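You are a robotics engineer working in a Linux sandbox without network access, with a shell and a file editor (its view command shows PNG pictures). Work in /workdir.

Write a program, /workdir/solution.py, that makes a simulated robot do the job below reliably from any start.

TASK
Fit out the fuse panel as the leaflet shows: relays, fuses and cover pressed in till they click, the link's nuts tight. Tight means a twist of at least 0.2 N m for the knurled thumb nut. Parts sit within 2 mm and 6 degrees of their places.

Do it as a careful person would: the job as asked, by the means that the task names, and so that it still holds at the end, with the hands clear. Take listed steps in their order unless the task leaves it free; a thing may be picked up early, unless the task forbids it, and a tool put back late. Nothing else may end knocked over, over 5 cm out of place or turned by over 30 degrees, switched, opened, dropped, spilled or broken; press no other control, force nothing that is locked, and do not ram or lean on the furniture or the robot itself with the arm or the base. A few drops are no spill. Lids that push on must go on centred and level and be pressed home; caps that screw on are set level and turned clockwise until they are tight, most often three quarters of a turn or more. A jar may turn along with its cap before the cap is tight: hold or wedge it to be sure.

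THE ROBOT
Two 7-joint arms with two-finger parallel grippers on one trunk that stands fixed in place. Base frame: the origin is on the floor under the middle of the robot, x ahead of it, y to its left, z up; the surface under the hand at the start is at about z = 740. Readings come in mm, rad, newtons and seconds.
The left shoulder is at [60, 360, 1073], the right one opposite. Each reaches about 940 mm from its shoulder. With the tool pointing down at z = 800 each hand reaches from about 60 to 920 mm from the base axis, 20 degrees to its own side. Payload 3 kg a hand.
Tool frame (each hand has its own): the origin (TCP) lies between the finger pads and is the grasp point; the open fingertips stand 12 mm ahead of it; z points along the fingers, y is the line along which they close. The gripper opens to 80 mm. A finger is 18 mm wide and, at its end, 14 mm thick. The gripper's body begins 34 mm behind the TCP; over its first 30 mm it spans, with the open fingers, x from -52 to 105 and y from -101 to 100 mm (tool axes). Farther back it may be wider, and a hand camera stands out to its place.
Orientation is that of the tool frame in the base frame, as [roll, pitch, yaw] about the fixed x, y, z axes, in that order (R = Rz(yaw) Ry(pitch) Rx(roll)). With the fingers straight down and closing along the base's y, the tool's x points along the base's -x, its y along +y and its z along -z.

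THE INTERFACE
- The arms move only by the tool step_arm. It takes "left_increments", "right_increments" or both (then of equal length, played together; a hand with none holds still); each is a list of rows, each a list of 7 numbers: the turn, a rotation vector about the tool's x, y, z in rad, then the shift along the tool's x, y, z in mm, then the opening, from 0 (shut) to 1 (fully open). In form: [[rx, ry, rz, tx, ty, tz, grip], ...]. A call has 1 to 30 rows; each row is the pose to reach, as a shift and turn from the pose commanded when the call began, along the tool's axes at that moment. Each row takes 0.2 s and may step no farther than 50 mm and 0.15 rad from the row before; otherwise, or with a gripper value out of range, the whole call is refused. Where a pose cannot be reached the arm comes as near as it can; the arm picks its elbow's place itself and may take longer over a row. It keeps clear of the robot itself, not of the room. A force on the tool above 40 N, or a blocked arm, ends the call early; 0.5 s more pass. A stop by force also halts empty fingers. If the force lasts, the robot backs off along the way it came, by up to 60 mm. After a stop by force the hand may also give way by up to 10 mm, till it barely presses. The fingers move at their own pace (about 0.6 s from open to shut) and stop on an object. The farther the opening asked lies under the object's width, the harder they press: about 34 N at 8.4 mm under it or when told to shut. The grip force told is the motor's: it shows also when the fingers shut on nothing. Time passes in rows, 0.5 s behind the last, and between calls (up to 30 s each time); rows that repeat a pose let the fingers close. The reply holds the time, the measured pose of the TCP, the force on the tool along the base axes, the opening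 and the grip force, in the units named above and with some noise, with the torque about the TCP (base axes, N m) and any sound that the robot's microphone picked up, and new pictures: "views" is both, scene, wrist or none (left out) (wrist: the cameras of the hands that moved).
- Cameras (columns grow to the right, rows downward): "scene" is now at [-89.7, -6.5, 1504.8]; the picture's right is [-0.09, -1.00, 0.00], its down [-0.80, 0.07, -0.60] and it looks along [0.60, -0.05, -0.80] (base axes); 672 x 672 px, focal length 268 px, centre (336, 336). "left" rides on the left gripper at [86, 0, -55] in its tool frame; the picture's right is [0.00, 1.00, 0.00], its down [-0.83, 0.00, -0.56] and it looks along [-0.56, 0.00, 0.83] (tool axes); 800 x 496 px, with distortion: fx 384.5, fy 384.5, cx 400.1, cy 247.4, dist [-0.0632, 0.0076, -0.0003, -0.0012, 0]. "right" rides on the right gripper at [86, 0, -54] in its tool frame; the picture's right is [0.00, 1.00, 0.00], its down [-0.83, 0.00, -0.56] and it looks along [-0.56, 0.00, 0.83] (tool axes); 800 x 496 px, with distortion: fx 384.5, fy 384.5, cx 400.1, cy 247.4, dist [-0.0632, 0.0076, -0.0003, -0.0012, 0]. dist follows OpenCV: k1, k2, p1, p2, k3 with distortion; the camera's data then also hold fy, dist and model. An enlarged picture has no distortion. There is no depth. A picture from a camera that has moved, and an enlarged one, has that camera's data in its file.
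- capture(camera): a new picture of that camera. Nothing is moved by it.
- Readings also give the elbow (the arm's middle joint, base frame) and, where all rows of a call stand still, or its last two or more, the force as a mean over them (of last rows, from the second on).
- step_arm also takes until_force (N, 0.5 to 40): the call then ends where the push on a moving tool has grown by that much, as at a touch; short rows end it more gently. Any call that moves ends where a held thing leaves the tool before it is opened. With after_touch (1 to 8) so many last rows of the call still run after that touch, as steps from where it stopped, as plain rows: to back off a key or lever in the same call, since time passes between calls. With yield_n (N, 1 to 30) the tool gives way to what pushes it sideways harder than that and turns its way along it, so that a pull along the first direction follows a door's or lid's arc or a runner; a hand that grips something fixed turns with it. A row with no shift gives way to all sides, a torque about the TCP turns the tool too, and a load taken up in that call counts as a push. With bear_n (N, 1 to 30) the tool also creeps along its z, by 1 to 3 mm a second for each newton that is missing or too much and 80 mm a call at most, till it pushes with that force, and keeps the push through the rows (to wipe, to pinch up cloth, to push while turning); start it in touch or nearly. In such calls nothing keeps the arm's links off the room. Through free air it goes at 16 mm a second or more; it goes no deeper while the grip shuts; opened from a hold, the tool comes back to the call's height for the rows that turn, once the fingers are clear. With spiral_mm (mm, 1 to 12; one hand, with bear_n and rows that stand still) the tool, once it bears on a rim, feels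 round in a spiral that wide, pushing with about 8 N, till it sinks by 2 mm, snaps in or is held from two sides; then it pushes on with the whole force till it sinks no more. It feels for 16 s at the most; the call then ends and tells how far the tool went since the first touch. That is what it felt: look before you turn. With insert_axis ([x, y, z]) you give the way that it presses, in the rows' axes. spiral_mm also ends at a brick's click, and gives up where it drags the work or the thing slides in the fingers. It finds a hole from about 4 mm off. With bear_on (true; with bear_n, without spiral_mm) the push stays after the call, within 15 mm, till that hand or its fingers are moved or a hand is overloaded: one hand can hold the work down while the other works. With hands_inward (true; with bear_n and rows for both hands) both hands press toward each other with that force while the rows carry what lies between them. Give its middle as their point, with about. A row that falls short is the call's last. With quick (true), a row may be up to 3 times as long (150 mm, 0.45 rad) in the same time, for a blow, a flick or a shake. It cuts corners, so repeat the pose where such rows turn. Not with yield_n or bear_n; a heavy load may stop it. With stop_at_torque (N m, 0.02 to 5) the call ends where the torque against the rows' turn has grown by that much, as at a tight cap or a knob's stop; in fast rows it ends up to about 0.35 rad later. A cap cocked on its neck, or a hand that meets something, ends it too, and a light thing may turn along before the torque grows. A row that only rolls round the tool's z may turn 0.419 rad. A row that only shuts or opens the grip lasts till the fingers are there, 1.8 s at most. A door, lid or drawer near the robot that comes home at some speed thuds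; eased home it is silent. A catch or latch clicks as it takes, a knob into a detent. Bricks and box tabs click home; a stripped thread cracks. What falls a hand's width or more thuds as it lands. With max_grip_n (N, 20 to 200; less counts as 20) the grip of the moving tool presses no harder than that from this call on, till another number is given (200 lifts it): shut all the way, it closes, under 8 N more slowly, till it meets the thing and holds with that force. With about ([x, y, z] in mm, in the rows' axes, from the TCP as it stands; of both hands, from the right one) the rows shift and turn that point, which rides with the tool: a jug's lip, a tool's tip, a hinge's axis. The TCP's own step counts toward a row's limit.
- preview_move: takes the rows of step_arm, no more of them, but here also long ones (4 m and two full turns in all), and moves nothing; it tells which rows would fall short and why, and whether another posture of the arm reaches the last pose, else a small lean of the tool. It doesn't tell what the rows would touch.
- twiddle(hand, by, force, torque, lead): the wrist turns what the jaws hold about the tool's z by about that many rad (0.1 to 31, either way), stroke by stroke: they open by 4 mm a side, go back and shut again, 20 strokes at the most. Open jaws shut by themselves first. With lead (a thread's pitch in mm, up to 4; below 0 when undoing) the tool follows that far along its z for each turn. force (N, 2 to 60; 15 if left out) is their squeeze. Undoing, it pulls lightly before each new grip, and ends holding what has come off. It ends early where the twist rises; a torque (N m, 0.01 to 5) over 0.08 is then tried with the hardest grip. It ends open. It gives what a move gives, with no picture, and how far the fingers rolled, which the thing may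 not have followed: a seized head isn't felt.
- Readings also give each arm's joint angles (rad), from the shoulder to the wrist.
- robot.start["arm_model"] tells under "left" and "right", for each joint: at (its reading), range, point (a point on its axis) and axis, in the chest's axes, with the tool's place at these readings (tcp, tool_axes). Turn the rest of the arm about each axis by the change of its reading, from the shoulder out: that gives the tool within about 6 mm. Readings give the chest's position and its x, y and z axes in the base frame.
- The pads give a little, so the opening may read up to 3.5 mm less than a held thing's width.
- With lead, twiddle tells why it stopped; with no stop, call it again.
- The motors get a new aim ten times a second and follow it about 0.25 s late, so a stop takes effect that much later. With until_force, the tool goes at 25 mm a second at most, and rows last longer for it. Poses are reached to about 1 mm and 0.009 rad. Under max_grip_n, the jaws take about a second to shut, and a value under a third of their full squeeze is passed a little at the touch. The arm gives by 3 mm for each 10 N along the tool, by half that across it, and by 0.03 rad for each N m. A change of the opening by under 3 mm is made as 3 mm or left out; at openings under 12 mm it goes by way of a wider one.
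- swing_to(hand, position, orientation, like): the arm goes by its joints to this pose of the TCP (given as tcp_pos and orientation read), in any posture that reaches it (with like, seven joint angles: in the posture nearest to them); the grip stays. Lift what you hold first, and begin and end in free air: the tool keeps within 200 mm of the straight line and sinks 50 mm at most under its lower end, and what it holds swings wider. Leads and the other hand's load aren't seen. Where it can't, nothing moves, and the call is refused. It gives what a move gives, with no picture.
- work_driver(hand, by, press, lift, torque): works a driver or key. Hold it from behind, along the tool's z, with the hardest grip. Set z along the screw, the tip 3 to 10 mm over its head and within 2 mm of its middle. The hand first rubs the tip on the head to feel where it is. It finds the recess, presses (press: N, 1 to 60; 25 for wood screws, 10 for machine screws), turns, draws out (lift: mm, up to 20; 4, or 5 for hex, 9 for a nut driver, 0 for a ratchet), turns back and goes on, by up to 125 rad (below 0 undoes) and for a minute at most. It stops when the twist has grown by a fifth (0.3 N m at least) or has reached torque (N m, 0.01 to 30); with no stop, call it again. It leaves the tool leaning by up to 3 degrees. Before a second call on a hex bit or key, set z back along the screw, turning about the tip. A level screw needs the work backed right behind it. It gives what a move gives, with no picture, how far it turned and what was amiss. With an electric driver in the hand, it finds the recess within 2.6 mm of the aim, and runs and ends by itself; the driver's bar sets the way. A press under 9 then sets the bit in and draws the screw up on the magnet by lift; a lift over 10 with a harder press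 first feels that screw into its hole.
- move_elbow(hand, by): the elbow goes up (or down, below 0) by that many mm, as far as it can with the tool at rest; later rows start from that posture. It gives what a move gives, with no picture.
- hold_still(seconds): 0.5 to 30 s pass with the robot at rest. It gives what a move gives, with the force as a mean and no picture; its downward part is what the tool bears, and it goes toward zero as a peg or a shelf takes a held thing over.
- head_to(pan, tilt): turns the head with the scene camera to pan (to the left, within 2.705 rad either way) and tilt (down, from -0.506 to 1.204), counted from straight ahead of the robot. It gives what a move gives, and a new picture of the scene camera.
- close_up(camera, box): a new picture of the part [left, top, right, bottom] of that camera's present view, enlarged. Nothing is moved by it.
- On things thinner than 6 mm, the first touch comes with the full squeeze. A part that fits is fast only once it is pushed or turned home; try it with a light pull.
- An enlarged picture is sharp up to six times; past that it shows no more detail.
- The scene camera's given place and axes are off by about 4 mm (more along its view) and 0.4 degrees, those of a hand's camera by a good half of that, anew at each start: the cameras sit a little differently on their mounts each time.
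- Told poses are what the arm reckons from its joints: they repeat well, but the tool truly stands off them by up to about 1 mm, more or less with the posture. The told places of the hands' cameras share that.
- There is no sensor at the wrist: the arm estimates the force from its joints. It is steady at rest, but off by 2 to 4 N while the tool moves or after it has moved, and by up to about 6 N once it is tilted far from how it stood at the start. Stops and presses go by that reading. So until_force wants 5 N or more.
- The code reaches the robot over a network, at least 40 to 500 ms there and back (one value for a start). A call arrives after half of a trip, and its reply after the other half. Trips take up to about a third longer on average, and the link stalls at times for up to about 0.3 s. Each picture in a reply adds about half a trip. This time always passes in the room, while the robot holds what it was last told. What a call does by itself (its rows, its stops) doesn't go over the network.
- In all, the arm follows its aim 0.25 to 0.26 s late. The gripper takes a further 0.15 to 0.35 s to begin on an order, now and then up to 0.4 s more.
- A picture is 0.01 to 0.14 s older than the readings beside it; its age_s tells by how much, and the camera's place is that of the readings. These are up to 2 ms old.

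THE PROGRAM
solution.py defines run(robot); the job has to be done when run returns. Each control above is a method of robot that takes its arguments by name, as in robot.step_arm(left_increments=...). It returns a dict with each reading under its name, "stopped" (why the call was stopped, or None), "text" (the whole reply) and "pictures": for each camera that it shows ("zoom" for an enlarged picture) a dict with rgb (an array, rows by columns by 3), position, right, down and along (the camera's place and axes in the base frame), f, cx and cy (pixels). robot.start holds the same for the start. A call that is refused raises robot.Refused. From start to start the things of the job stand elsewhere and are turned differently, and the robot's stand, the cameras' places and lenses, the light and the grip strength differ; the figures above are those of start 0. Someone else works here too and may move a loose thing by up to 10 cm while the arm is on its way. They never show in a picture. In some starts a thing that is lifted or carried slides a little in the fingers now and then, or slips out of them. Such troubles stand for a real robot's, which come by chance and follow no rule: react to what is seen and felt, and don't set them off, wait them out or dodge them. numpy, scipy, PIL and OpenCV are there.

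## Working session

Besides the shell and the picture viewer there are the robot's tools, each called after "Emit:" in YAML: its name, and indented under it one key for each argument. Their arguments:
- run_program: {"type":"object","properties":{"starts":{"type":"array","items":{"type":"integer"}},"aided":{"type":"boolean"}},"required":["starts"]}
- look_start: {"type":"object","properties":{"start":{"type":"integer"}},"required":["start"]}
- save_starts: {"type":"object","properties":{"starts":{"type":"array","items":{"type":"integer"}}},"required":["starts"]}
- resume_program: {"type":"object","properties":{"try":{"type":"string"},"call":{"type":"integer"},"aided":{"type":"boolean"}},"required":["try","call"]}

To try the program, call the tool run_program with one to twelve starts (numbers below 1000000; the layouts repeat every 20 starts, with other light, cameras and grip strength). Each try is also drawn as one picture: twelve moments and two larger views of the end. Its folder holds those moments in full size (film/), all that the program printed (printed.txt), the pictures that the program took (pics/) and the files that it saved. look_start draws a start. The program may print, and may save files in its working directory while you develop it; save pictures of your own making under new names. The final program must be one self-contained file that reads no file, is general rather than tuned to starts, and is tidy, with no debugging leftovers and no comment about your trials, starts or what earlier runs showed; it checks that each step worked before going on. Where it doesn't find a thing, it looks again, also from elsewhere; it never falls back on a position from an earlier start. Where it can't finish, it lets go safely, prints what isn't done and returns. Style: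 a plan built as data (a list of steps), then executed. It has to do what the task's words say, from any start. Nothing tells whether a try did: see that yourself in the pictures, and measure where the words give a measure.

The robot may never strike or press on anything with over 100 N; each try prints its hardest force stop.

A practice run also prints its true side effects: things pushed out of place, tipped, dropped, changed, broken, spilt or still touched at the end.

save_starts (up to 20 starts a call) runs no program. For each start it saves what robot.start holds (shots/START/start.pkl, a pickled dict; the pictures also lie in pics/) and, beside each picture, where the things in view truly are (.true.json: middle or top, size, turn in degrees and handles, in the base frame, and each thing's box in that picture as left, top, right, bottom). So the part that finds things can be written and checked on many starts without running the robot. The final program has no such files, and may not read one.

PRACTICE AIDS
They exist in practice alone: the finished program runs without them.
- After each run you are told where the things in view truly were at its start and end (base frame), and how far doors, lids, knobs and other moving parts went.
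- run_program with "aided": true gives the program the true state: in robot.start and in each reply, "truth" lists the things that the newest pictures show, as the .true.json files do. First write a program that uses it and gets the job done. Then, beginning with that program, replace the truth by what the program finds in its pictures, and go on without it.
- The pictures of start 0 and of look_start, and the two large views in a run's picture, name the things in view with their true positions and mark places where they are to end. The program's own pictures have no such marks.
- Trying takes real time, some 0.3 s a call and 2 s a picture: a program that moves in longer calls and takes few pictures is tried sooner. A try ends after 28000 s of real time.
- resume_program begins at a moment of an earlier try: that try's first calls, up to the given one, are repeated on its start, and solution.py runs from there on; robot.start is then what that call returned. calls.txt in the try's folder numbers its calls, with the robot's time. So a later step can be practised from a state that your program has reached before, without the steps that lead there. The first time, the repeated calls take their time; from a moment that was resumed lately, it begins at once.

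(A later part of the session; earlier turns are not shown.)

Emit:
run_program:
  starts: [2,4,19,7,8,9,13,14,17,18]
  aided: true

```text
start 2: the program ran to its end; ended at 740 s after 428 calls; force stops 1, the hardest at 40 N; side effects: none; picture: runs/022_start2/film.png
truly, at the start (base frame, mm): copper battery link middle [483.0, -285.0, 752.0], turned -116.0 degrees; black plug-in relay middle [692.0, 188.0, 752.0], turned 112.0 degrees; blue plug-in relay middle [622.0, 262.0, 753.0], turned -48.0 degrees; grey plug-in relay middle [692.0, 27.0, 752.0], turned 79.0 degrees; green blade fuse middle [571.0, 64.0, 750.0], turned -90.0 degrees; yellow blade fuse middle [449.0, 235.0, 750.0], turned 169.0 degrees; red blade fuse middle [570.0, 203.0, 764.0], turned -90.0 degrees; yellow blade fuse middle [560.0, 125.0, 750.0], turned 3.0 degrees; orange blade fuse middle [515.0, 235.0, 750.0], turned 94.0 degrees; green blade fuse middle [512.0, 77.0, 750.0], turned -97.0 degrees; knurled thumb nut middle [456.0, -400.0, 757.0], turned -110.0 degrees; knurled thumb nut middle [573.0, -401.0, 757.0], turned 62.0 degrees; clear fuse cover middle [638.0, -295.0, 761.0], turned 172.0 degrees; fuse rack board middle [560.0, 153.0, 750.0], turned -90.0 degrees; link parts board middle [564.0, -365.0, 743.0], turned -88.0 degrees; blue workshop t-shirt middle [728.0, 407.0, 784.0], its own corners (two of the hem, then the upper outer ends) [[822.0, 416.0, 744.0], [718.0, 388.0, 742.0], [809.0, 536.0, 752.0], [797.0, 348.0, 741.0]], the middle of its top edge [618.0, 440.0, 744.0], 12% lying open
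truly, at the end (base frame, mm): copper battery link middle [482.0, -285.0, 752.0], turned -116.0 degrees; black plug-in relay middle [627.0, -6.0, 768.0], turned -90.0 degrees; blue plug-in relay middle [628.0, -54.0, 768.0], turned 90.0 degrees; grey plug-in relay middle [627.0, -102.0, 768.0], turned 90.0 degrees; green blade fuse middle [552.0, 6.0, 766.0], turned 90.0 degrees; yellow blade fuse middle [552.0, -18.0, 766.0], turned 90.0 degrees; red blade fuse middle [551.0, -42.0, 767.0], turned -90.0 degrees; yellow blade fuse middle [551.0, -66.0, 767.0], turned -90.0 degrees; orange blade fuse middle [552.0, -90.0, 766.0], turned -90.0 degrees; green blade fuse middle [552.0, -114.0, 766.0], turned -90.0 degrees; knurled thumb nut middle [456.0, -399.0, 757.0], turned -110.0 degrees; knurled thumb nut middle [574.0, -401.0, 757.0], turned 62.0 degrees; clear fuse cover middle [639.0, -294.0, 761.0], turned 171.0 degrees; link parts board middle [564.0, -364.0, 743.0], turned -88.0 degrees; fuse panel plate middle [580.0, -90.0, 755.0], turned -90.0 degrees; fuse panel leaflet middle [836.0, -99.0, 873.0], turned -89.0 degrees
[428] red battery link at (0, -88) on the panel: the red battery link slipped out of the left hand
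[428] red battery link at (0, -88) on the panel: the left arm finds no clear way
[428] red battery link at (0, -88) on the panel: the left arm finds no clear way
[428] red battery link at (0, -88) on the panel: the left arm finds no clear way
[428] red battery link at (0, -88) on the panel: the left arm finds no clear way
[428] red battery link at (0, -88) on the panel: the left arm finds no clear way
[428] red battery link at (0, -88) on the panel: the left arm finds no clear way
[428] red battery link at (0, -88) on the panel: the left arm finds no clear way
[428] red battery link at (0, -88) on the panel: the left arm finds no clear way
[428] red battery link at (0, -88) on the panel: the left arm finds no clear way
[428] red battery link at (0, -88) on the panel: the left arm finds no clear way
[428] red battery link at (0, -88) on the panel: the left arm finds no clear way
[428] red battery link at (0, -88) on the panel: the left arm finds no clear way
[428] red battery link at (0, -88) on the panel: the left arm finds no clear way
[428] red battery link at (0, -88) on the panel: the left arm finds no clear way
[428] red battery link at (0, -88) on the panel: the left arm finds no clear way
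[428] red battery link at (0, -88) on the panel: the left arm finds no clear way
[428] red battery link at (0, -88) on the panel: the left arm finds no clear way
[428] red battery link at (0, -88) on the panel: the left arm finds no clear way
[428] red battery link at (0, -88) on the panel: the left arm finds no clear way
[428] Not done: lay the link on its studs: red battery link at (0, -88) on the panel
Not done: tighten the nuts: black thumb nut at (30, -88) on the panel
Not done: tighten the nuts: black thumb nut at (-30, -88) on the panel
Not done: press on the cover: clear cover at (-28, 36) on the panel
real1411 cpu156 333MB clock740 calls428 pics135

start 4: the program ran to its end; ended at 1398 s after 600 calls; force stops 0; side effects: none; picture: runs/022_start4/film.png
truly, at the start (base frame, mm): copper battery link middle [477.0, -398.0, 752.0], turned -14.0 degrees; black plug-in relay middle [578.0, 6.0, 755.0], turned 85.0 degrees; blue plug-in relay middle [610.0, 204.0, 755.0], turned -107.0 degrees; grey plug-in relay middle [705.0, 115.0, 752.0], turned -161.0 degrees; green blade fuse middle [520.0, 31.0, 750.0], turned -138.0 degrees; yellow blade fuse middle [397.0, 187.0, 750.0], turned 174.0 degrees; red blade fuse middle [520.0, 153.0, 764.0], turned -90.0 degrees; yellow blade fuse middle [411.0, 35.0, 750.0], turned 174.0 degrees; orange blade fuse middle [450.0, 103.0, 764.0], turned -90.0 degrees; green blade fuse middle [453.0, 16.0, 750.0], turned -90.0 degrees; knurled thumb nut middle [421.0, -456.0, 757.0], turned 76.0 degrees; knurled thumb nut middle [393.0, -246.0, 751.0], turned 170.0 degrees; clear fuse cover middle [608.0, -441.0, 760.0], turned 20.0 degrees; fuse rack board middle [510.0, 103.0, 750.0], turned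 -90.0 degrees; blue workshop t-shirt middle [678.0, 357.0, 784.0], its own corners (two of the hem, then the upper outer ends) [[772.0, 366.0, 744.0], [668.0, 338.0, 742.0], [759.0, 486.0, 752.0], [747.0, 298.0, 741.0]], the middle of its top edge [568.0, 390.0, 744.0], 12% lying open; link parts board middle [494.0, -405.0, 743.0], turned -95.0 degrees
truly, at the end (base frame, mm): copper battery link middle [528.0, -229.0, 767.0], turned -90.0 degrees; black plug-in relay middle [578.0, -57.0, 768.0], turned -90.0 degrees; blue plug-in relay middle [577.0, -105.0, 768.0], turned -90.0 degrees; grey plug-in relay middle [577.0, -153.0, 768.0], turned -90.0 degrees; green blade fuse middle [502.0, -45.0, 766.0], turned -90.0 degrees; yellow blade fuse middle [502.0, -69.0, 767.0], turned 90.0 degrees; red blade fuse middle [501.0, -93.0, 766.0], turned -90.0 degrees; yellow blade fuse middle [501.0, -117.0, 766.0], turned 90.0 degrees; orange blade fuse middle [501.0, -141.0, 766.0], turned -90.0 degrees; green blade fuse middle [501.0, -165.0, 766.0], turned -90.0 degrees; knurled thumb nut middle [559.0, -229.0, 775.0], turned -84.0 degrees; knurled thumb nut middle [499.0, -229.0, 775.0], turned 137.0 degrees; clear fuse cover middle [501.0, -105.0, 774.0], turned -90.0 degrees; link parts board middle [495.0, -406.0, 743.0], turned -95.0 degrees; fuse panel plate middle [529.0, -141.0, 755.0], turned -90.0 degrees; blue workshop t-shirt middle [678.0, 357.0, 784.0], its own corners (two of the hem, then the upper outer ends) [[772.0, 366.0, 744.0], [668.0, 338.0, 742.0], [759.0, 486.0, 752.0], [747.0, 298.0, 741.0]], the middle of its top edge [568.0, 390.0, 744.0], 12% lying open
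[99] grey relay at (48, -12) on the panel: the grey relay has moved
[105] grey relay at (48, -12) on the panel: the grey relay or its surroundings have been moved
[120] grey relay at (48, -12) on the panel: the left arm finds no clear way
[526] black thumb nut at (-30, -88) on the panel: the left arm finds no clear way
[600] The panel is fitted out.
real2441 cpu176 326MB clock1398 calls600 pics190

start 19: the program ran to its end; ended at 1350 s after 559 calls; force stops 1, the hardest at 40 N; side effects: none; picture: runs/022_start19/film.png
truly, at the start (base frame, mm): copper battery link middle [704.0, -391.0, 752.0], turned -101.0 degrees; black plug-in relay middle [835.0, -58.0, 752.0], turned 91.0 degrees; blue plug-in relay middle [779.0, 152.0, 755.0], turned -85.0 degrees; grey plug-in relay middle [833.0, 51.0, 755.0], turned -38.0 degrees; green blade fuse middle [598.0, -30.0, 750.0], turned -125.0 degrees; yellow blade fuse middle [658.0, 133.0, 750.0], turned 95.0 degrees; red blade fuse middle [720.0, 103.0, 764.0], turned -90.0 degrees; yellow blade fuse middle [728.0, -30.0, 750.0], turned -112.0 degrees; orange blade fuse middle [650.0, 53.0, 764.0], turned -90.0 degrees; green blade fuse middle [842.0, 143.0, 744.0], turned -163.0 degrees; knurled thumb nut middle [615.0, -501.0, 757.0], turned -57.0 degrees; knurled thumb nut middle [745.0, -519.0, 757.0], turned 163.0 degrees; clear fuse cover middle [848.0, -355.0, 755.0], turned -89.0 degrees; fuse panel plate middle [730.0, -190.0, 755.0], turned -90.0 degrees; link parts board middle [697.0, -443.0, 743.0], turned -95.0 degrees; fuse rack board middle [710.0, 53.0, 750.0], turned -90.0 degrees
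truly, at the end (base frame, mm): copper battery link middle [729.0, -278.0, 767.0], turned 89.0 degrees; black plug-in relay middle [778.0, -107.0, 768.0], turned 90.0 degrees; blue plug-in relay middle [778.0, -155.0, 768.0], turned 90.0 degrees; grey plug-in relay middle [777.0, -203.0, 768.0], turned 90.0 degrees; green blade fuse middle [702.0, -94.0, 766.0], turned 90.0 degrees; yellow blade fuse middle [701.0, -166.0, 766.0], turned 90.0 degrees; red blade fuse middle [702.0, -142.0, 767.0], turned -90.0 degrees; yellow blade fuse middle [701.0, -118.0, 766.0], turned -90.0 degrees; orange blade fuse middle [701.0, -190.0, 766.0], turned -90.0 degrees; green blade fuse middle [701.0, -214.0, 766.0], turned 90.0 degrees; knurled thumb nut middle [759.0, -278.0, 775.0], turned -78.0 degrees; knurled thumb nut middle [699.0, -278.0, 775.0], turned 173.0 degrees; clear fuse cover middle [701.0, -154.0, 774.0], turned -90.0 degrees
[411] red battery link at (0, -88) on the panel: the red battery link has moved
[415] red battery link at (0, -88) on the panel: the red battery link or its surroundings have been moved
[559] The panel is fitted out.
real2490 cpu172 336MB clock1350 calls559 pics179

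start 7: the program ran to its end; ended at 1479 s after 588 calls; force stops 1, the hardest at 40 N; side effects: none; picture: runs/022_start7/film.png
truly, at the start (base frame, mm): copper battery link middle [735.0, -283.0, 752.0], turned 140.0 degrees; black plug-in relay middle [851.0, 74.0, 752.0], turned -31.0 degrees; blue plug-in relay middle [782.0, 201.0, 766.0], turned -92.0 degrees; grey plug-in relay middle [853.0, 192.0, 752.0], turned 64.0 degrees; green blade fuse middle [632.0, 60.0, 750.0], turned -92.0 degrees; yellow blade fuse middle [644.0, 196.0, 764.0], turned -92.0 degrees; red blade fuse middle [714.0, 193.0, 764.0], turned -92.0 degrees; yellow blade fuse middle [742.0, 86.0, 750.0], turned 75.0 degrees; orange blade fuse middle [603.0, 200.0, 750.0], turned 172.0 degrees; green blade fuse middle [624.0, 120.0, 750.0], turned -82.0 degrees; knurled thumb nut middle [599.0, -307.0, 757.0], turned -105.0 degrees; knurled thumb nut middle [637.0, -384.0, 757.0], turned 80.0 degrees; clear fuse cover middle [774.0, -406.0, 761.0], turned -106.0 degrees; link parts board middle [704.0, -366.0, 743.0], turned -81.0 degrees; fuse rack board middle [702.0, 144.0, 750.0], turned -92.0 degrees; fuse panel plate middle [730.0, -90.0, 755.0], turned -90.0 degrees
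truly, at the end (base frame, mm): black plug-in relay middle [778.0, -7.0, 768.0], turned -90.0 degrees; blue plug-in relay middle [778.0, -55.0, 768.0], turned -90.0 degrees; grey plug-in relay middle [778.0, -103.0, 768.0], turned 90.0 degrees; green blade fuse middle [702.0, -115.0, 766.0], turned -90.0 degrees; yellow blade fuse middle [702.0, -19.0, 766.0], turned -90.0 degrees; red blade fuse middle [702.0, -43.0, 766.0], turned -90.0 degrees; yellow blade fuse middle [702.0, -67.0, 766.0], turned 90.0 degrees; orange blade fuse middle [703.0, -91.0, 766.0], turned -90.0 degrees; green blade fuse middle [702.0, 5.0, 766.0], turned 90.0 degrees; knurled thumb nut middle [701.0, -179.0, 775.0], turned -98.0 degrees; knurled thumb nut middle [761.0, -179.0, 775.0], turned -21.0 degrees; clear fuse cover middle [702.0, -55.0, 774.0], turned -90.0 degrees
[452] black thumb nut at (-30, -88) on the panel: the black thumb nut has moved
[456] black thumb nut at (-30, -88) on the panel: the black thumb nut or its surroundings have been moved
[493] black thumb nut at (-30, -88) on the panel: the part is not in its seat
[588] The panel is fitted out.
real2642 cpu177 328MB clock1479 calls588 pics192

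start 8: the program ran to its end; ended at 1230 s after 501 calls; force stops 1, the hardest at 40 N; side effects: none; picture: runs/022_start8/film.png
truly, at the start (base frame, mm): copper battery link middle [440.0, -354.0, 750.0], turned 14.0 degrees; black plug-in relay middle [682.0, 77.0, 754.0], turned 105.0 degrees; blue plug-in relay middle [427.0, 145.0, 753.0], turned 48.0 degrees; grey plug-in relay middle [703.0, 166.0, 752.0], turned -66.0 degrees; green blade fuse middle [604.0, 133.0, 750.0], turned -165.0 degrees; yellow blade fuse middle [491.0, 243.0, 749.0], turned 91.0 degrees; red blade fuse middle [570.0, 203.0, 764.0], turned -90.0 degrees; yellow blade fuse middle [562.0, 63.0, 750.0], turned -89.0 degrees; orange blade fuse middle [516.0, 175.0, 750.0], turned 178.0 degrees; green blade fuse middle [537.0, 104.0, 750.0], turned 63.0 degrees; knurled thumb nut middle [492.0, -415.0, 757.0], turned -118.0 degrees; knurled thumb nut middle [573.0, -403.0, 757.0], turned 137.0 degrees; clear fuse cover middle [693.0, -402.0, 759.0], turned 146.0 degrees; link parts board middle [560.0, -345.0, 743.0], turned -90.0 degrees; fuse rack board middle [560.0, 153.0, 750.0], turned -90.0 degrees; fuse panel plate middle [580.0, -90.0, 755.0], turned -90.0 degrees
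truly, at the end (base frame, mm): copper battery link middle [576.0, -177.0, 767.0], turned -91.0 degrees; black plug-in relay middle [627.0, -6.0, 768.0], turned -91.0 degrees; blue plug-in relay middle [626.0, -54.0, 768.0], turned -91.0 degrees; grey plug-in relay middle [625.0, -102.0, 768.0], turned -91.0 degrees; green blade fuse middle [551.0, 7.0, 766.0], turned -91.0 degrees; yellow blade fuse middle [550.0, -65.0, 767.0], turned -91.0 degrees; red blade fuse middle [550.0, -41.0, 766.0], turned -91.0 degrees; yellow blade fuse middle [551.0, -17.0, 767.0], turned 89.0 degrees; orange blade fuse middle [549.0, -89.0, 766.0], turned -91.0 degrees; green blade fuse middle [549.0, -113.0, 766.0], turned 89.0 degrees; knurled thumb nut middle [546.0, -177.0, 775.0], turned 100.0 degrees; knurled thumb nut middle [606.0, -178.0, 775.0], turned 145.0 degrees; clear fuse cover middle [550.0, -53.0, 774.0], turned -91.0 degrees; link parts board middle [560.0, -345.0, 743.0], turned -90.0 degrees
[501] The panel is fitted out.
real2344 cpu174 332MB clock1230 calls501 pics168

start 9: the program ran to its end; ended at 1334 s after 516 calls; force stops 1, the hardest at 40 N; side effects: none; picture: runs/022_start9/film.png
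truly, at the start (base frame, mm): copper battery link middle [597.0, -279.0, 752.0], turned -4.0 degrees; black plug-in relay middle [841.0, 101.0, 753.0], turned -108.0 degrees; blue plug-in relay middle [788.0, 213.0, 766.0], turned -90.0 degrees; grey plug-in relay middle [846.0, 27.0, 752.0], turned 96.0 degrees; green blade fuse middle [743.0, 135.0, 750.0], turned -68.0 degrees; yellow blade fuse middle [650.0, 203.0, 764.0], turned -90.0 degrees; red blade fuse middle [720.0, 203.0, 764.0], turned -90.0 degrees; yellow blade fuse middle [641.0, 68.0, 751.0], turned -90.0 degrees; orange blade fuse middle [604.0, 146.0, 750.0], turned -171.0 degrees; green blade fuse middle [593.0, 104.0, 746.0], turned 180.0 degrees; knurled thumb nut middle [595.0, -416.0, 757.0], turned -65.0 degrees; knurled thumb nut middle [738.0, -224.0, 755.0], turned -28.0 degrees; clear fuse cover middle [838.0, -377.0, 759.0], turned 26.0 degrees; fuse rack board middle [710.0, 153.0, 750.0], turned -90.0 degrees; link parts board middle [700.0, -340.0, 743.0], turned -92.0 degrees; fuse panel plate middle [730.0, -90.0, 755.0], turned -90.0 degrees
truly, at the end (base frame, mm): copper battery link middle [730.0, -177.0, 767.0], turned -90.0 degrees; black plug-in relay middle [778.0, -5.0, 769.0], turned 90.0 degrees; blue plug-in relay middle [778.0, -53.0, 768.0], turned -90.0 degrees; grey plug-in relay middle [778.0, -101.0, 768.0], turned -90.0 degrees; green blade fuse middle [702.0, 7.0, 766.0], turned -90.0 degrees; yellow blade fuse middle [702.0, -17.0, 766.0], turned -90.0 degrees; red blade fuse middle [702.0, -41.0, 767.0], turned -90.0 degrees; yellow blade fuse middle [702.0, -65.0, 766.0], turned -90.0 degrees; orange blade fuse middle [702.0, -89.0, 766.0], turned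 90.0 degrees; green blade fuse middle [702.0, -113.0, 766.0], turned -90.0 degrees; knurled thumb nut middle [760.0, -177.0, 775.0], turned -61.0 degrees; knurled thumb nut middle [700.0, -177.0, 775.0], turned -70.0 degrees; clear fuse cover middle [702.0, -53.0, 774.0], turned -90.0 degrees
[516] The panel is fitted out.
real2461 cpu170 328MB clock1334 calls516 pics167

start 13: the program ran to its end; ended at 1212 s after 523 calls; force stops 1, the hardest at 40 N; side effects: none; picture: runs/022_start13/film.png
truly, at the start (base frame, mm): copper battery link middle [538.0, -417.0, 752.0], turned 115.0 degrees; black plug-in relay middle [707.0, 131.0, 752.0], turned 19.0 degrees; blue plug-in relay middle [640.0, 255.0, 755.0], turned 70.0 degrees; grey plug-in relay middle [635.0, 136.0, 766.0], turned 90.0 degrees; green blade fuse middle [602.0, 148.0, 750.0], turned -91.0 degrees; yellow blade fuse middle [457.0, 150.0, 750.0], turned 154.0 degrees; red blade fuse middle [570.0, 203.0, 764.0], turned -90.0 degrees; yellow blade fuse middle [571.0, 70.0, 750.0], turned -82.0 degrees; orange blade fuse middle [500.0, 153.0, 764.0], turned -90.0 degrees; green blade fuse middle [444.0, 117.0, 749.0], turned -180.0 degrees; knurled thumb nut middle [422.0, -260.0, 751.0], turned -93.0 degrees; knurled thumb nut middle [458.0, -302.0, 757.0], turned 84.0 degrees; clear fuse cover middle [673.0, -317.0, 761.0], turned 112.0 degrees; fuse rack board middle [560.0, 153.0, 750.0], turned -90.0 degrees; link parts board middle [566.0, -335.0, 743.0], turned -92.0 degrees; blue workshop t-shirt middle [728.0, 407.0, 784.0], its own corners (two of the hem, then the upper outer ends) [[822.0, 416.0, 744.0], [718.0, 388.0, 742.0], [809.0, 536.0, 752.0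], [797.0, 348.0, 741.0]], the middle of its top edge [618.0, 440.0, 744.0], 12% lying open
truly, at the end (base frame, mm): copper battery link middle [579.0, -179.0, 767.0], turned 89.0 degrees; black plug-in relay middle [628.0, -7.0, 768.0], turned 90.0 degrees; blue plug-in relay middle [628.0, -55.0, 768.0], turned 90.0 degrees; grey plug-in relay middle [627.0, -103.0, 768.0], turned -90.0 degrees; green blade fuse middle [551.0, -114.0, 767.0], turned 90.0 degrees; yellow blade fuse middle [552.0, -18.0, 766.0], turned -90.0 degrees; red blade fuse middle [551.0, -42.0, 766.0], turned -90.0 degrees; yellow blade fuse middle [551.0, -66.0, 766.0], turned -90.0 degrees; orange blade fuse middle [551.0, -90.0, 766.0], turned -90.0 degrees; green blade fuse middle [552.0, 6.0, 766.0], turned -90.0 degrees; knurled thumb nut middle [548.0, -178.0, 775.0], turned 121.0 degrees; knurled thumb nut middle [608.0, -179.0, 775.0], turned 16.0 degrees; clear fuse cover middle [551.0, -54.0, 774.0], turned -90.0 degrees; link parts board middle [566.0, -335.0, 743.0], turned -92.0 degrees
[523] The panel is fitted out.
real2238 cpu155 340MB clock1212 calls523 pics167

start 14: the program ran to its end; ended at 1182 s after 501 calls; force stops 0; side effects: none; picture: runs/022_start14/film.png
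truly, at the start (base frame, mm): copper battery link middle [542.0, -257.0, 750.0], turned -32.0 degrees; black plug-in relay middle [839.0, 139.0, 752.0], turned -106.0 degrees; blue plug-in relay middle [741.0, 249.0, 756.0], turned 134.0 degrees; grey plug-in relay middle [797.0, 157.0, 752.0], turned -120.0 degrees; green blade fuse middle [656.0, 244.0, 749.0], turned 90.0 degrees; yellow blade fuse middle [610.0, 178.0, 750.0], turned -89.0 degrees; red blade fuse middle [670.0, 203.0, 764.0], turned -90.0 degrees; yellow blade fuse middle [706.0, 151.0, 750.0], turned 70.0 degrees; orange blade fuse middle [537.0, 198.0, 747.0], turned -180.0 degrees; green blade fuse middle [557.0, 90.0, 750.0], turned 153.0 degrees; knurled thumb nut middle [553.0, -337.0, 757.0], turned 147.0 degrees; knurled thumb nut middle [760.0, -433.0, 757.0], turned -139.0 degrees; clear fuse cover middle [762.0, -319.0, 761.0], turned 57.0 degrees; link parts board middle [660.0, -345.0, 743.0], turned -90.0 degrees; fuse panel plate middle [680.0, -90.0, 755.0], turned -90.0 degrees; fuse rack board middle [660.0, 153.0, 750.0], turned -90.0 degrees
truly, at the end (base frame, mm): copper battery link middle [678.0, -179.0, 767.0], turned -90.0 degrees; black plug-in relay middle [727.0, -7.0, 768.0], turned 89.0 degrees; blue plug-in relay middle [727.0, -55.0, 768.0], turned 89.0 degrees; grey plug-in relay middle [726.0, -103.0, 768.0], turned 89.0 degrees; green blade fuse middle [650.0, -114.0, 766.0], turned -91.0 degrees; yellow blade fuse middle [652.0, -18.0, 766.0], turned 89.0 degrees; red blade fuse middle [651.0, -42.0, 766.0], turned 89.0 degrees; yellow blade fuse middle [651.0, -66.0, 766.0], turned 89.0 degrees; orange blade fuse middle [650.0, -90.0, 766.0], turned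 -91.0 degrees; green blade fuse middle [652.0, 6.0, 766.0], turned 89.0 degrees; knurled thumb nut middle [648.0, -178.0, 775.0], turned 67.0 degrees; knurled thumb nut middle [708.0, -179.0, 775.0], turned -34.0 degrees; clear fuse cover middle [651.0, -54.0, 774.0], turned -91.0 degrees; link parts board middle [660.0, -345.0, 743.0], turned -90.0 degrees
[501] The panel is fitted out.
real2213 cpu158 333MB clock1182 calls501 pics166

start 17: the program ran to its end; ended at 1311 s after 542 calls; force stops 0; side effects: none; picture: runs/022_start17/film.png
truly, at the start (base frame, mm): copper battery link middle [459.0, -361.0, 752.0], turned -107.0 degrees; black plug-in relay middle [708.0, 57.0, 752.0], turned -42.0 degrees; blue plug-in relay middle [508.0, 73.0, 758.0], turned 94.0 degrees; grey plug-in relay middle [705.0, 108.0, 752.0], turned -137.0 degrees; green blade fuse middle [524.0, 221.0, 750.0], turned 124.0 degrees; yellow blade fuse middle [454.0, 205.0, 750.0], turned -170.0 degrees; red blade fuse middle [570.0, 203.0, 764.0], turned -90.0 degrees; yellow blade fuse middle [547.0, 76.0, 750.0], turned -76.0 degrees; orange blade fuse middle [445.0, 153.0, 749.0], turned -1.0 degrees; green blade fuse middle [447.0, 95.0, 750.0], turned 166.0 degrees; knurled thumb nut middle [470.0, -423.0, 757.0], turned -158.0 degrees; knurled thumb nut middle [540.0, -348.0, 757.0], turned -135.0 degrees; clear fuse cover middle [653.0, -323.0, 761.0], turned 101.0 degrees; fuse rack board middle [560.0, 153.0, 750.0], turned -90.0 degrees; link parts board middle [571.0, -348.0, 743.0], turned -89.0 degrees; fuse panel plate middle [580.0, -90.0, 755.0], turned -90.0 degrees
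truly, at the end (base frame, mm): copper battery link middle [578.0, -178.0, 767.0], turned -91.0 degrees; black plug-in relay middle [627.0, -6.0, 768.0], turned -90.0 degrees; blue plug-in relay middle [627.0, -54.0, 768.0], turned -90.0 degrees; grey plug-in relay middle [627.0, -102.0, 768.0], turned 90.0 degrees; green blade fuse middle [551.0, -114.0, 767.0], turned 90.0 degrees; yellow blade fuse middle [551.0, -66.0, 766.0], turned 90.0 degrees; red blade fuse middle [551.0, -42.0, 767.0], turned -90.0 degrees; yellow blade fuse middle [551.0, -18.0, 766.0], turned -90.0 degrees; orange blade fuse middle [551.0, -90.0, 766.0], turned 90.0 degrees; green blade fuse middle [551.0, 6.0, 766.0], turned -90.0 degrees; knurled thumb nut middle [548.0, -178.0, 775.0], turned 131.0 degrees; knurled thumb nut middle [608.0, -178.0, 775.0], turned -74.0 degrees; clear fuse cover middle [551.0, -54.0, 774.0], turned -90.0 degrees; link parts board middle [572.0, -347.0, 743.0], turned -89.0 degrees
[542] The panel is fitted out.
real2287 cpu152 329MB clock1311 calls542 pics170

start 18: the program ran to its end; ended at 1206 s after 518 calls; force stops 1, the hardest at 40 N; side effects: none; picture: runs/022_start18/film.png
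truly, at the start (base frame, mm): copper battery link middle [497.0, -278.0, 752.0], turned 84.0 degrees; black plug-in relay middle [721.0, 111.0, 758.0], turned -132.0 degrees; blue plug-in relay middle [597.0, 60.0, 756.0], turned 52.0 degrees; grey plug-in relay middle [789.0, 159.0, 752.0], turned 165.0 degrees; green blade fuse middle [505.0, 143.0, 750.0], turned 160.0 degrees; yellow blade fuse middle [507.0, 198.0, 750.0], turned -158.0 degrees; red blade fuse middle [620.0, 203.0, 764.0], turned -90.0 degrees; yellow blade fuse middle [629.0, 126.0, 750.0], turned 153.0 degrees; orange blade fuse middle [550.0, 153.0, 764.0], turned -90.0 degrees; green blade fuse middle [531.0, 82.0, 750.0], turned -30.0 degrees; knurled thumb nut middle [507.0, -386.0, 757.0], turned 66.0 degrees; knurled thumb nut middle [559.0, -431.0, 757.0], turned -70.0 degrees; clear fuse cover middle [671.0, -305.0, 761.0], turned 131.0 degrees; link parts board middle [606.0, -343.0, 743.0], turned -88.0 degrees; fuse rack board middle [610.0, 153.0, 750.0], turned -90.0 degrees; fuse panel plate middle [630.0, -90.0, 755.0], turned -90.0 degrees
truly, at the end (base frame, mm): copper battery link middle [631.0, -179.0, 767.0], turned 91.0 degrees; black plug-in relay middle [678.0, -6.0, 768.0], turned 90.0 degrees; blue plug-in relay middle [678.0, -54.0, 768.0], turned -90.0 degrees; grey plug-in relay middle [678.0, -102.0, 769.0], turned 90.0 degrees; green blade fuse middle [602.0, 5.0, 766.0], turned -90.0 degrees; yellow blade fuse middle [602.0, -19.0, 766.0], turned 90.0 degrees; red blade fuse middle [602.0, -43.0, 766.0], turned -90.0 degrees; yellow blade fuse middle [602.0, -67.0, 767.0], turned 90.0 degrees; orange blade fuse middle [602.0, -91.0, 766.0], turned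 -90.0 degrees; green blade fuse middle [602.0, -115.0, 767.0], turned 90.0 degrees; knurled thumb nut middle [661.0, -179.0, 775.0], turned -126.0 degrees; knurled thumb nut middle [601.0, -179.0, 775.0], turned 63.0 degrees; clear fuse cover middle [602.0, -55.0, 774.0], turned -90.0 degrees; link parts board middle [607.0, -343.0, 743.0], turned -88.0 degrees
[56] black relay at (48, 84) on the panel: the black relay slipped out of the left hand
[518] The panel is fitted out.
real2237 cpu157 325MB clock1206 calls518 pics169
```

```bash
cd /workdir && cat lg.sh && ./lg.sh 022_start2 405 428 | cut -c1-260 | tail -70
```

```text
#!/bin/bash
awk -v a=$2 -v b=$3 '$1>=a && $1<=b' /workdir/runs/$1/log.txt | grep -v "\. swing_to [a-z]* {}.*gap [0-9.]*$" | grep -v "  > \(examine\|measure\|sight\|close_in\|best\|insp\)" | grep -v "${4:-zzzz}" | awk '{$2="";$1=$1};1' | sed "s/step_arm //;s/'until_force'/uf/;s/'bear_n'/bear/;s/{} //;s/\[ /[/g" | cut -c1-200
414  = fast True felt -1.5
415  . left [551.5 -112.7 785.1] F [-0.2 1.3 0.5] gap 36.2
416  . left [552.3 -111.2 829.5] F [-0.3 1.3 1. ] gap 36.2
416  aimerr [-0.2 0.6 -1.4] 0.000
416  > work_on yellow fuse at (-28, 24) on the panel
416  > work_on orange fuse at (-28, 0) on the panel
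416  > work_on green fuse at (-28, -24) on the panel
416  > work_on yellow fuse at (-28, 24) on the panel
416  > work_on orange fuse at (-28, 0) on the panel
416  > work_on green fuse at (-28, -24) on the panel
416  > work_on yellow fuse at (-28, 24) on the panel
416  > work_on orange fuse at (-28, 0) on the panel
416  > work_on green fuse at (-28, -24) on the panel
416  > work_on red battery link at (0, -88) on the panel
416  = red battery link left h0 cost0.0 tilt0.02 genes[0.02, 0.43, -8.21, 0.0, 1.0, 0.01, -0.0, 0.0, 6.49] at[482.2 -285.6 758.8]
416  > pick_up
420  = [481.2 -284.9 751.9] sup0.86/263 terr[-1.8 0.1 -1.6]
421  . left [515.4 -265.7 858.2] F [-0.9 1.4 2.8] gap 32.2
423  = sup0.79/108 d[1.6 -0.2 0.1] a0.014 terr[-0.1 -0.1 -1.4]
424  . left {uf: 7.0} [482.3 -284.5 785.4] F [-1.7 0.7 1.3] gap 32.2
424  aimerr [0.6 0.3 0.2] 0.004
425  . left {uf: 7.0} [482. -284.6 758.2] F [0.4 0.4 0.3] gap 32.2
425  aimerr [-0.1 0.2 -0. ] 0.004
426  . left [482. -284.6 758.2] F [0.2 0.5 0.4] gap 18.2
426  = miss[-0.1 0.2 -0. ] gap18.2
427  . left [482. -284.9 806.3] F [1.4 1.3 0.1] gap 0.0 stopped in row 5 (left hand): the held thing left the tool; the commanded pose is now the measured one
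428  . hold_still right [349.9 -370.1 1050. ] F [0.1 0. 0.7] gap 36.2
428  !! red battery link at (0, -88) on the panel: the red battery link slipped out of the left hand
428  > look_for red battery link
428  !! red battery link at (0, -88) on the panel: the left arm finds no clear way
428  > look_for red battery link
428  !! red battery link at (0, -88) on the panel: the left arm finds no clear way
428  > look_for red battery link
428  !! red battery link at (0, -88) on the panel: the left arm finds no clear way
428  > look_for red battery link
428  !! red battery link at (0, -88) on the panel: the left arm finds no clear way
428  > work_on red battery link at (0, -88) on the panel
428  > look_for red battery link
428  !! red battery link at (0, -88) on the panel: the left arm finds no clear way
428  > look_for red battery link
428  !! red battery link at (0, -88) on the panel: the left arm finds no clear way
428  > look_for red battery link
428  !! red battery link at (0, -88) on the panel: the left arm finds no clear way
428  > look_for red battery link
428  !! red battery link at (0, -88) on the panel: the left arm finds no clear way
428  > look_for red battery link
428  !! red battery link at (0, -88) on the panel: the left arm finds no clear way
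428  > work_on red battery link at (0, -88) on the panel
428  > look_for red battery link
428  !! red battery link at (0, -88) on the panel: the left arm finds no clear way
428  > look_for red battery link
428  !! red battery link at (0, -88) on the panel: the left arm finds no clear way
428  > look_for red battery link
428  !! red battery link at (0, -88) on the panel: the left arm finds no clear way
428  > look_for red battery link
428  !! red battery link at (0, -88) on the panel: the left arm finds no clear way
428  > look_for red battery link
428  !! red battery link at (0, -88) on the panel: the left arm finds no clear way
428  > work_on red battery link at (0, -88) on the panel
428  > look_for red battery link
428  !! red battery link at (0, -88) on the panel: the left arm finds no clear way
428  > look_for red battery link
428  !! red battery link at (0, -88) on the panel: the left arm finds no clear way
428  > look_for red battery link
428  !! red battery link at (0, -88) on the panel: the left arm finds no clear way
428  > look_for red battery link
428  !! red battery link at (0, -88) on the panel: the left arm finds no clear way
428  > look_for red battery link
428  !! red battery link at (0, -88) on the panel: the left arm finds no clear way
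428  !! Not done: lay the link on its studs: red battery link at (0, -88) on the panel
```

```bash
cd /workdir && wc -l src/*.py && cat src/e_arms.py
```

```text
   192 src/a_math.py
   185 src/b_shapes.py
   318 src/c_vision.py
   143 src/c_vision2.py
   124 src/d_chain.py
   314 src/e_arms.py
   112 src/f_kinds.py
   212 src/g_cell.py
   201 src/g_look.py
   203 src/h_grasp.py
   253 src/i_handle.py
   147 src/j_fit.py
   172 src/k_plan.py
  2576 total
# ---------------------------------------------------------------- moving the arms

class Setback(Exception):
    """Something did not work out; the step is taken up again from what is seen then."""


class NoWay(Setback):
    """A move was not begun, for want of a clear way."""


STAND = Boxes.spanning([(-350, 190), (-520, 520), (0, 745)], [(-140, -40), (-50, 50), (745, 1560)])
UNSEEN_BENCH = Boxes.spanning([(250, 1500), (-900, 900), (0, 850)])
UNSEEN_WALL = Boxes.spanning([(-900, 1500), (-400, 0), (0, 2000)])
UNSEEN_LEAFLET = Boxes.spanning([(135, 360), (-330, 290), (0, 10)]) + Boxes(
    shift(135, -20) @ turn(0.47 * Y) @ shift(40, 0, 150), (40, 310, 150))
SHUT, WIDE = 0.0, 80.0
BARRED = 100.0
STANDOFF = 45.0
MOST_BORNE, STIFFNESS = 30.0, 2.2  # N, and N for each mm


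def backed(tool, by):
    return tool @ shift(z=-by)


def seat_error(pictures, mount, opening):
    """By pictures of the fingers: how well they are seen, and how far the camera sits from where it is said to."""
    told = pictures[0].told
    for picture in pictures:
        picture.told, picture.robot_boxes = told, Boxes()
    offsets = itertools.product(np.arange(-7.5, 8, 2.5), np.arange(-7.5, 8, 2.5), np.arange(-12, 13, 3))
    guesses, marks = [told @ shift(*offset) @ inverse(mount) for offset in offsets], finger_marks(opening)
    rough = fit(marks, guesses, pictures, windows=(2, 1.5, 1), freedom=(3, 3, 3, 1e-4, 1e-4, 1e-4), slop=0.01)
    best = fit(marks, [one.pose for one in rough[:12]], pictures, windows=FINE,
               freedom=(3, 3, 3, 0.002, 0.002, 0.002), slop=0.01)[0]
    return best.support, inverse(mount) @ inverse(best.pose) @ told


class Camera:
    """One of the three cameras."""

    def __init__(self, cell, name):
        data = cell.robot.start['pictures'][name]
        self.cell, self.name, self.lens = cell, name, Lens()
        self.f, self.centre = data['f'], np.array([data['cx'], data['cy']])
        self.size = np.array(data['rgb'].shape[1::-1])
        self.barrel = data['dist'][0] if 'dist' in data else 0.0
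        self.last_told = told_pose(data)

    def pose(self):
        return self.last_told

    def close_up(self, points):
        """An enlarged picture that just takes in these points."""
        slant = project(self.pose(), 1.0, 0.0, points)[0].clip(-1.5, 1.5)
        pixels = self.centre + self.f * slant * (1 + self.barrel * (slant ** 2).sum(1, keepdims=True))
        low, high = pixels.min(0).clip(0, self.size), pixels.max(0).clip(0, self.size)
        half = self.size / 2 * np.clip(((high - low) / self.size).max(), 1 / 6, 0.96)
        middle = np.clip((low + high) / 2, half + 1, self.size - half - 1)
        box = np.r_[middle - half, middle + half].round().astype(int).tolist()
        data = self.cell.robot.close_up(camera=self.name, box=box)['pictures']['zoom']
        return Picture(data, self.lens, self.cell.robot_boxes(self))

    def picture_of_part(self, shape, p, margin=10.0):
        return self.close_up(shape.solid.grown(margin).at(p).corners())

    def picture_of(self, centre, radius, height=20.0):
        """A close-up of a round patch of about that height."""
        angles = np.arange(8) * PI / 4
        return self.close_up(centre + np.c_[radius * np.cos(angles), radius * np.sin(angles), [height, -height] * 4])


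class HandCamera(Camera):
    def __init__(self, arm):
        super().__init__(arm.cell, arm.name)
        self.arm = arm
        self.mount = inverse(arm.tool) @ self.last_told

    def pose(self):
        return self.arm.tool @ self.mount

    def tool_in(self, picture):
        return picture.told @ inverse(self.mount)

    def calibrate(self):
        """Learn how the camera really sits, from where it sees the open fingers."""
        arm, best = self.arm, 0.5
        for yaw in (0, 0.8, -0.8):
            arm.travel(arm.parking @ turn(yaw * Z))
            self.lens.error, known = np.eye(4), self.lens.error
            pictures = [self.picture_of(apply(arm.tool, (0, side * (arm.gap / 2 + 6), 0)), 20, 13) for side in (1, -1)]
            support, error = seat_error(pictures, self.mount, arm.gap)
            best, self.lens.error = (support, error) if support > best else (best, known)
            if best > 0.7:
                return


class Arm:
    """One arm: its readings, what it holds, and moves that keep clear of everything known."""

    def __init__(self, cell, name):
        start = cell.robot.start
        self.cell, self.name, self.side = cell, name, 1 if name == 'left' else -1
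        self.chain = Chain(start['arm_model'][name], pose(np.transpose(start['chest axes']), start['chest position']))
        self.aim = None  # the pose commanded, which the tool follows to within a millimetre
        self.read(start)
        self.opening = self.gap
        self.camera = HandCamera(self)
        self.other = None
        self.load = self.handle = self.grip = None  # a part, what it is held by, and the tool's pose in its frame
        self.parking = shift(350, 40 + 410 * self.side, 1050) @ pointing_down()

    def read(self, reply):
        orientation = Rotation.from_euler('xyz', reply[f'{self.name}_orientation']).as_matrix()
        self.tool = pose(orientation, reply[f'{self.name}_tcp_pos'])
        if self.aim is None or np.any(np.array(apart(self.aim, self.tool)) > (2.2, 0.03)):
            self.aim = self.tool
        self.joints = np.array(reply[f'{self.name}_joint angles'])
        self.gap, self.force = reply[f'{self.name}_finger_gap'], np.array(reply[f'{self.name}_ft_force'])

    def boxes(self):
        """The hand and its load, in the tool frame."""
        load = self.load.kind.shape.solid.at(inverse(self.grip)) if self.load else Boxes()
        return hand_boxes(self.gap) + load

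    def load_pose(self):
        return self.tool @ inverse(self.grip)

    def link_clearance(self, joints, with_other=True):
        """For each posture, how far the links keep from the room, the leaflet and the other arm."""
        balls, radius = self.chain.balls(joints), self.chain.ball_radius
        big = self.cell.furniture()
        if with_other:
            big += self.other.boxes().at(self.other.tool)
        clear = (big.distance(balls) - radius).min(1)
        if with_other:
            theirs = self.other.chain.balls(self.other.joints)[0]
            clear = np.minimum(clear, ball_gaps(balls, theirs, radius))
        return clear

    def clearance(self, joints):
        """For each posture, how far the whole arm and its load keep from everything."""
        tools, other = self.chain.tools(joints), self.other
        things = self.cell.obstacles() + other.boxes().at(other.tool)
        hand = self.boxes()
        theirs = apply(inverse(tools), other.chain.balls(other.joints)[0])
        return np.min([hand.gaps(things, tools, far=25).min(1), self.link_clearance(joints),
                       (hand.distance(theirs) - other.chain.ball_radius).min(1)], axis=0)

    def postures(self, targets, with_other=False):
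        """The best posture for each target, and its cost: low for an easy one with room to spare."""
        joints, usable = self.chain.postures(targets, SWIVELS)
        clear = self.link_clearance(joints.reshape(-1, 7), with_other).reshape(usable.shape)
        cost = (0.3 * np.abs(SWIVELS) + ramp(clear, 60, 0) ** 2 * 2 + ramp(self.chain.slack(joints), 0.45, 0.1) ** 2
                + BARRED * (~usable | (clear < 10)))
        best = np.arange(len(cost)), cost.argmin(1)
        return joints[best], cost[best]

    def way_is_clear(self, a, b):
        """Whether the joints may run evenly from one posture to another; if the tool strayed far, they would not."""
        joints = np.linspace(a, b, 3 + int(np.abs(a - b).max() / 0.05))
        points = self.chain.tools(joints)[:, :3, 3]
        line = np.linspace(points[0], points[-1], len(points))
        if points[:, 2].min() < line[:, 2].min() - 42 or length(points[:, None] - line).min(1).max() > 185:
            return False
        if self.load:
            over_bench = self.cell.inland(points)
            if over_bench.min() < min(30, over_bench[0] - 10, over_bench[-1] - 10):
                return False
        clear = self.clearance(joints)
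        if clear[0] < 1.5 and np.array_equal(a, self.joints):
            return clear[1:].min() > clear[0] + 1 and clear[2:].min() > 1
        return clear.min() > max(1.0, min(20.0, 0.8 * clear[0], 0.8 * clear[-1]))

    def ways_to(self, goal):
        """Series of postures that end at the goal, the shortest first."""
        ends = np.array([self.joints, goal] * 2)
        tools = self.chain.tools(ends)
        middle = (tools[:2, :3, 3].mean(0) + self.cell.hub() + (0, 100 * self.side, 0)) / 2
        aims = [raised(tools[0], 70), raised(tools[1], 70), backed(tools[2], 110), backed(tools[3], 110),
                shift(*tools[:, :3, 3].mean(0)) @ pose(self.chain.tools(ends.mean(0))[0, :3, :3])]
        extra, reached = self.chain.solve(np.array(aims), np.r_[ends, [ends.mean(0)]])
        reached &= self.chain.slack(extra) > 0.05
        homes, cost = self.postures([shift(*middle[:2], z) @ pointing_down(yaw)
                                     for z, yaw in ((900, 0), (960, 1.5), (960, -1.5), (1040, 0))] + [self.parking], True)
        stages = [[extra[k] for k in which if reached[k]] for which in ((0, 2), (4,), (1, 3))]
        stages[1] += list(homes[cost < BARRED])
        ways = [[self.joints] + [q for q in chosen if q is not None] + [goal]
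                for chosen in itertools.product(*([None, *stage] for stage in stages))]
        return sorted(ways, key=lambda way: np.linalg.norm(np.diff(way, axis=0), axis=1).sum() + 0.3 * len(way))

    def swing(self, target, joints, tries=2):
        orientation = Rotation.from_matrix(target[:3, :3]).as_euler('xyz')
        try:
            reply = self.cell.call('swing_to', hand=self.name, position=target[:3, 3].tolist(),
                                   orientation=orientation.tolist(), like=joints.tolist())
        except NoWay:
            if not tries:
                raise
            halfway = (self.joints + joints) / 2
            self.swing(self.chain.tools(halfway)[0], halfway, tries - 1)
            return self.swing(target, joints, tries - 1)
        if reply['stopped']:
            raise Setback(f'the {self.name} arm was stopped: {reply["stopped"]}')
        self.aim = target

    def get_clear(self):
        """If the hand or arm is close to anything, make the short straight move that frees it best."""
        now = self.clearance(self.joints[None])[0]
        if now < 4:
            aims = np.array([backed(self.tool, STANDOFF)] + [shift(*(STANDOFF * way)) @ self.tool for way in (Z, Y, -Y, -X)])
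            clear = self.clearance(self.chain.solve(aims, [self.joints] * len(aims))[0])
            if self.link_clearance(self.joints[None])[0] > 4:
                clear = clear[:2]
            if clear.max() > now + 2:
                clear[0] += 3
                self.glide(aims[clear.argmax()], until_force=20)

    def travel(self, target, joints=None):
        """Go through free air to the target, into the best posture or into one like the given."""
        if joints is None:
            (joints,), (cost,) = self.postures([target], True)
            reached = cost < BARRED
        else:
            (joints,), (reached,) = self.chain.solve(target[None], [joints])
        if not reached:
            raise NoWay(f'the {self.name} arm has no posture for its next pose')
        self.get_clear()
        checked = {}
        for way in self.ways_to(joints):
            for a, b in zip(way, way[1:]):
                key = a.tobytes() + b.tobytes()
                if key not in checked:
                    checked[key] = self.way_is_clear(a, b)
                if not checked[key]:
                    break
            else:
                for between in way[1:-1]:
                    self.swing(self.chain.tools(between)[0], between)
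                return self.swing(target, joints)
        raise NoWay(f'the {self.name} arm finds no clear way')

    def park(self):
        if apart(self.tool, self.parking)[0] > 10:
            self.travel(self.parking)

    def play(self, sixes, **options):
        """Run rows, given as shifts and turns of the tool from its present aim."""
        rows = [[*map(float, six[3:]), *map(float, six[:3]), float(self.opening / WIDE)] for six in sixes]
        aim = self.aim @ nudge(sixes[-1])
        reply = self.cell.call('step_arm', **{f'{self.name}_increments': rows}, **options)
        self.aim = self.tool if reply['stopped'] or 'bear_n' in options else aim
        return reply

    def rows_to(self, target, step, angle_step=0.1):
        distance, angle = apart(self.aim, target)
        count = int(np.clip(np.ceil(max(distance / step, angle / angle_step)), 1, 30))
        return np.arange(1, count + 1)[:, None] / count * as_six(inverse(self.aim) @ target)

    def glide(self, target, step=25.0, **options):
        """Go straight to the target; True unless something ended the move early."""
        return not self.play(self.rows_to(target, step), **options)['stopped']

    def set_fingers(self, opening):
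        self.opening = float(np.clip(opening, SHUT, WIDE))
        self.play([np.zeros(6)])

    def rub(self, sixes, force, **options):
        """Run rows while pushing straight down with this force."""
        self.play(sixes, bear_n=force, insert_axis=(-self.tool[2, :3]).tolist(), **options)

    def bear(self, force):
        """Push straight down, giving way sideways; beyond what the arm regulates, the rest comes from its springiness."""
        self.rub(np.zeros((7, 6)), min(force, MOST_BORNE), yield_n=2)
        if force > MOST_BORNE and not self.cell.clicked:
            self.play([np.r_[-self.tool[2, :3] * (force - MOST_BORNE) / STIFFNESS, 0, 0, 0]] * 3)

    def wiggle(self, force, radius):
        """Go round in a small level circle while pushing down."""
        across, angles = unit(np.cross(self.tool[2, :3], Y)), np.linspace(0, 3 * PI, 15)[:, None]
        ring = radius * (np.cos(angles) * across + np.sin(angles) * np.cross(across, self.tool[2, :3]))
        self.rub(np.r_[np.c_[ring, 0 * ring], np.zeros((1, 6))], force)

    def twiddle(self, by, torque):
        """Screw down what is between the fingers, on a thread of 1 mm; True once that takes this torque."""
        reply = self.cell.call('twiddle', hand=self.name, by=by, force=15, torque=torque, lead=1.0)
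        self.aim, self.opening = self.tool, min(self.gap, WIDE)
        return 'torque asked for' in (reply['stopped'] or '')

    def viewpoints(self, centre, distance):
        """Tool poses from which the camera sees the point, with postures and costs."""
        tools = []
        for yaw, (tilt, slant), more in itertools.product(np.arange(12) * PI / 6, VIEW_ANGLES, (1.0, 1.35, 2.0)):
            sight = distance * more * np.array([-np.sin(slant), 0, np.cos(slant)])
            tool = pointing_down(yaw, tilt)
            tools.append(shift(*(centre - apply(tool, self.camera.mount[:3, 3] + sight))) @ tool)
        tools = np.array(tools)
        joints, cost = self.postures(tools, True)
        eyes, things = apply(tools, self.camera.mount[None, :3, 3])[:, 0], self.cell.obstacles()
        cost += 2.5 * (np.linalg.norm(eyes - centre, axis=1) / distance - 1)
        cost += BARRED * (self.boxes().gaps(things, tools).min(1) < 22)
        cost += 3.0 * np.array([things.hide(centre[None] + 8 * Z, eye)[0] for eye in eyes])
        return tools, joints, cost, unit(eyes - centre)


def ball_gaps(balls, theirs, radius):
    gaps = np.linalg.norm(balls[..., :, None, :] - theirs[..., None, :, :], axis=-1) - radius[:, None] - radius
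    return gaps.min((-1, -2))


SWIVELS = (0.0, 0.35, -0.35, 0.75, -0.75)
VIEW_ANGLES = ((0.0, 0.45), (-0.3, 0.5))  # the tool's tilt, and the angle of the line of sight to the tool's axis
```

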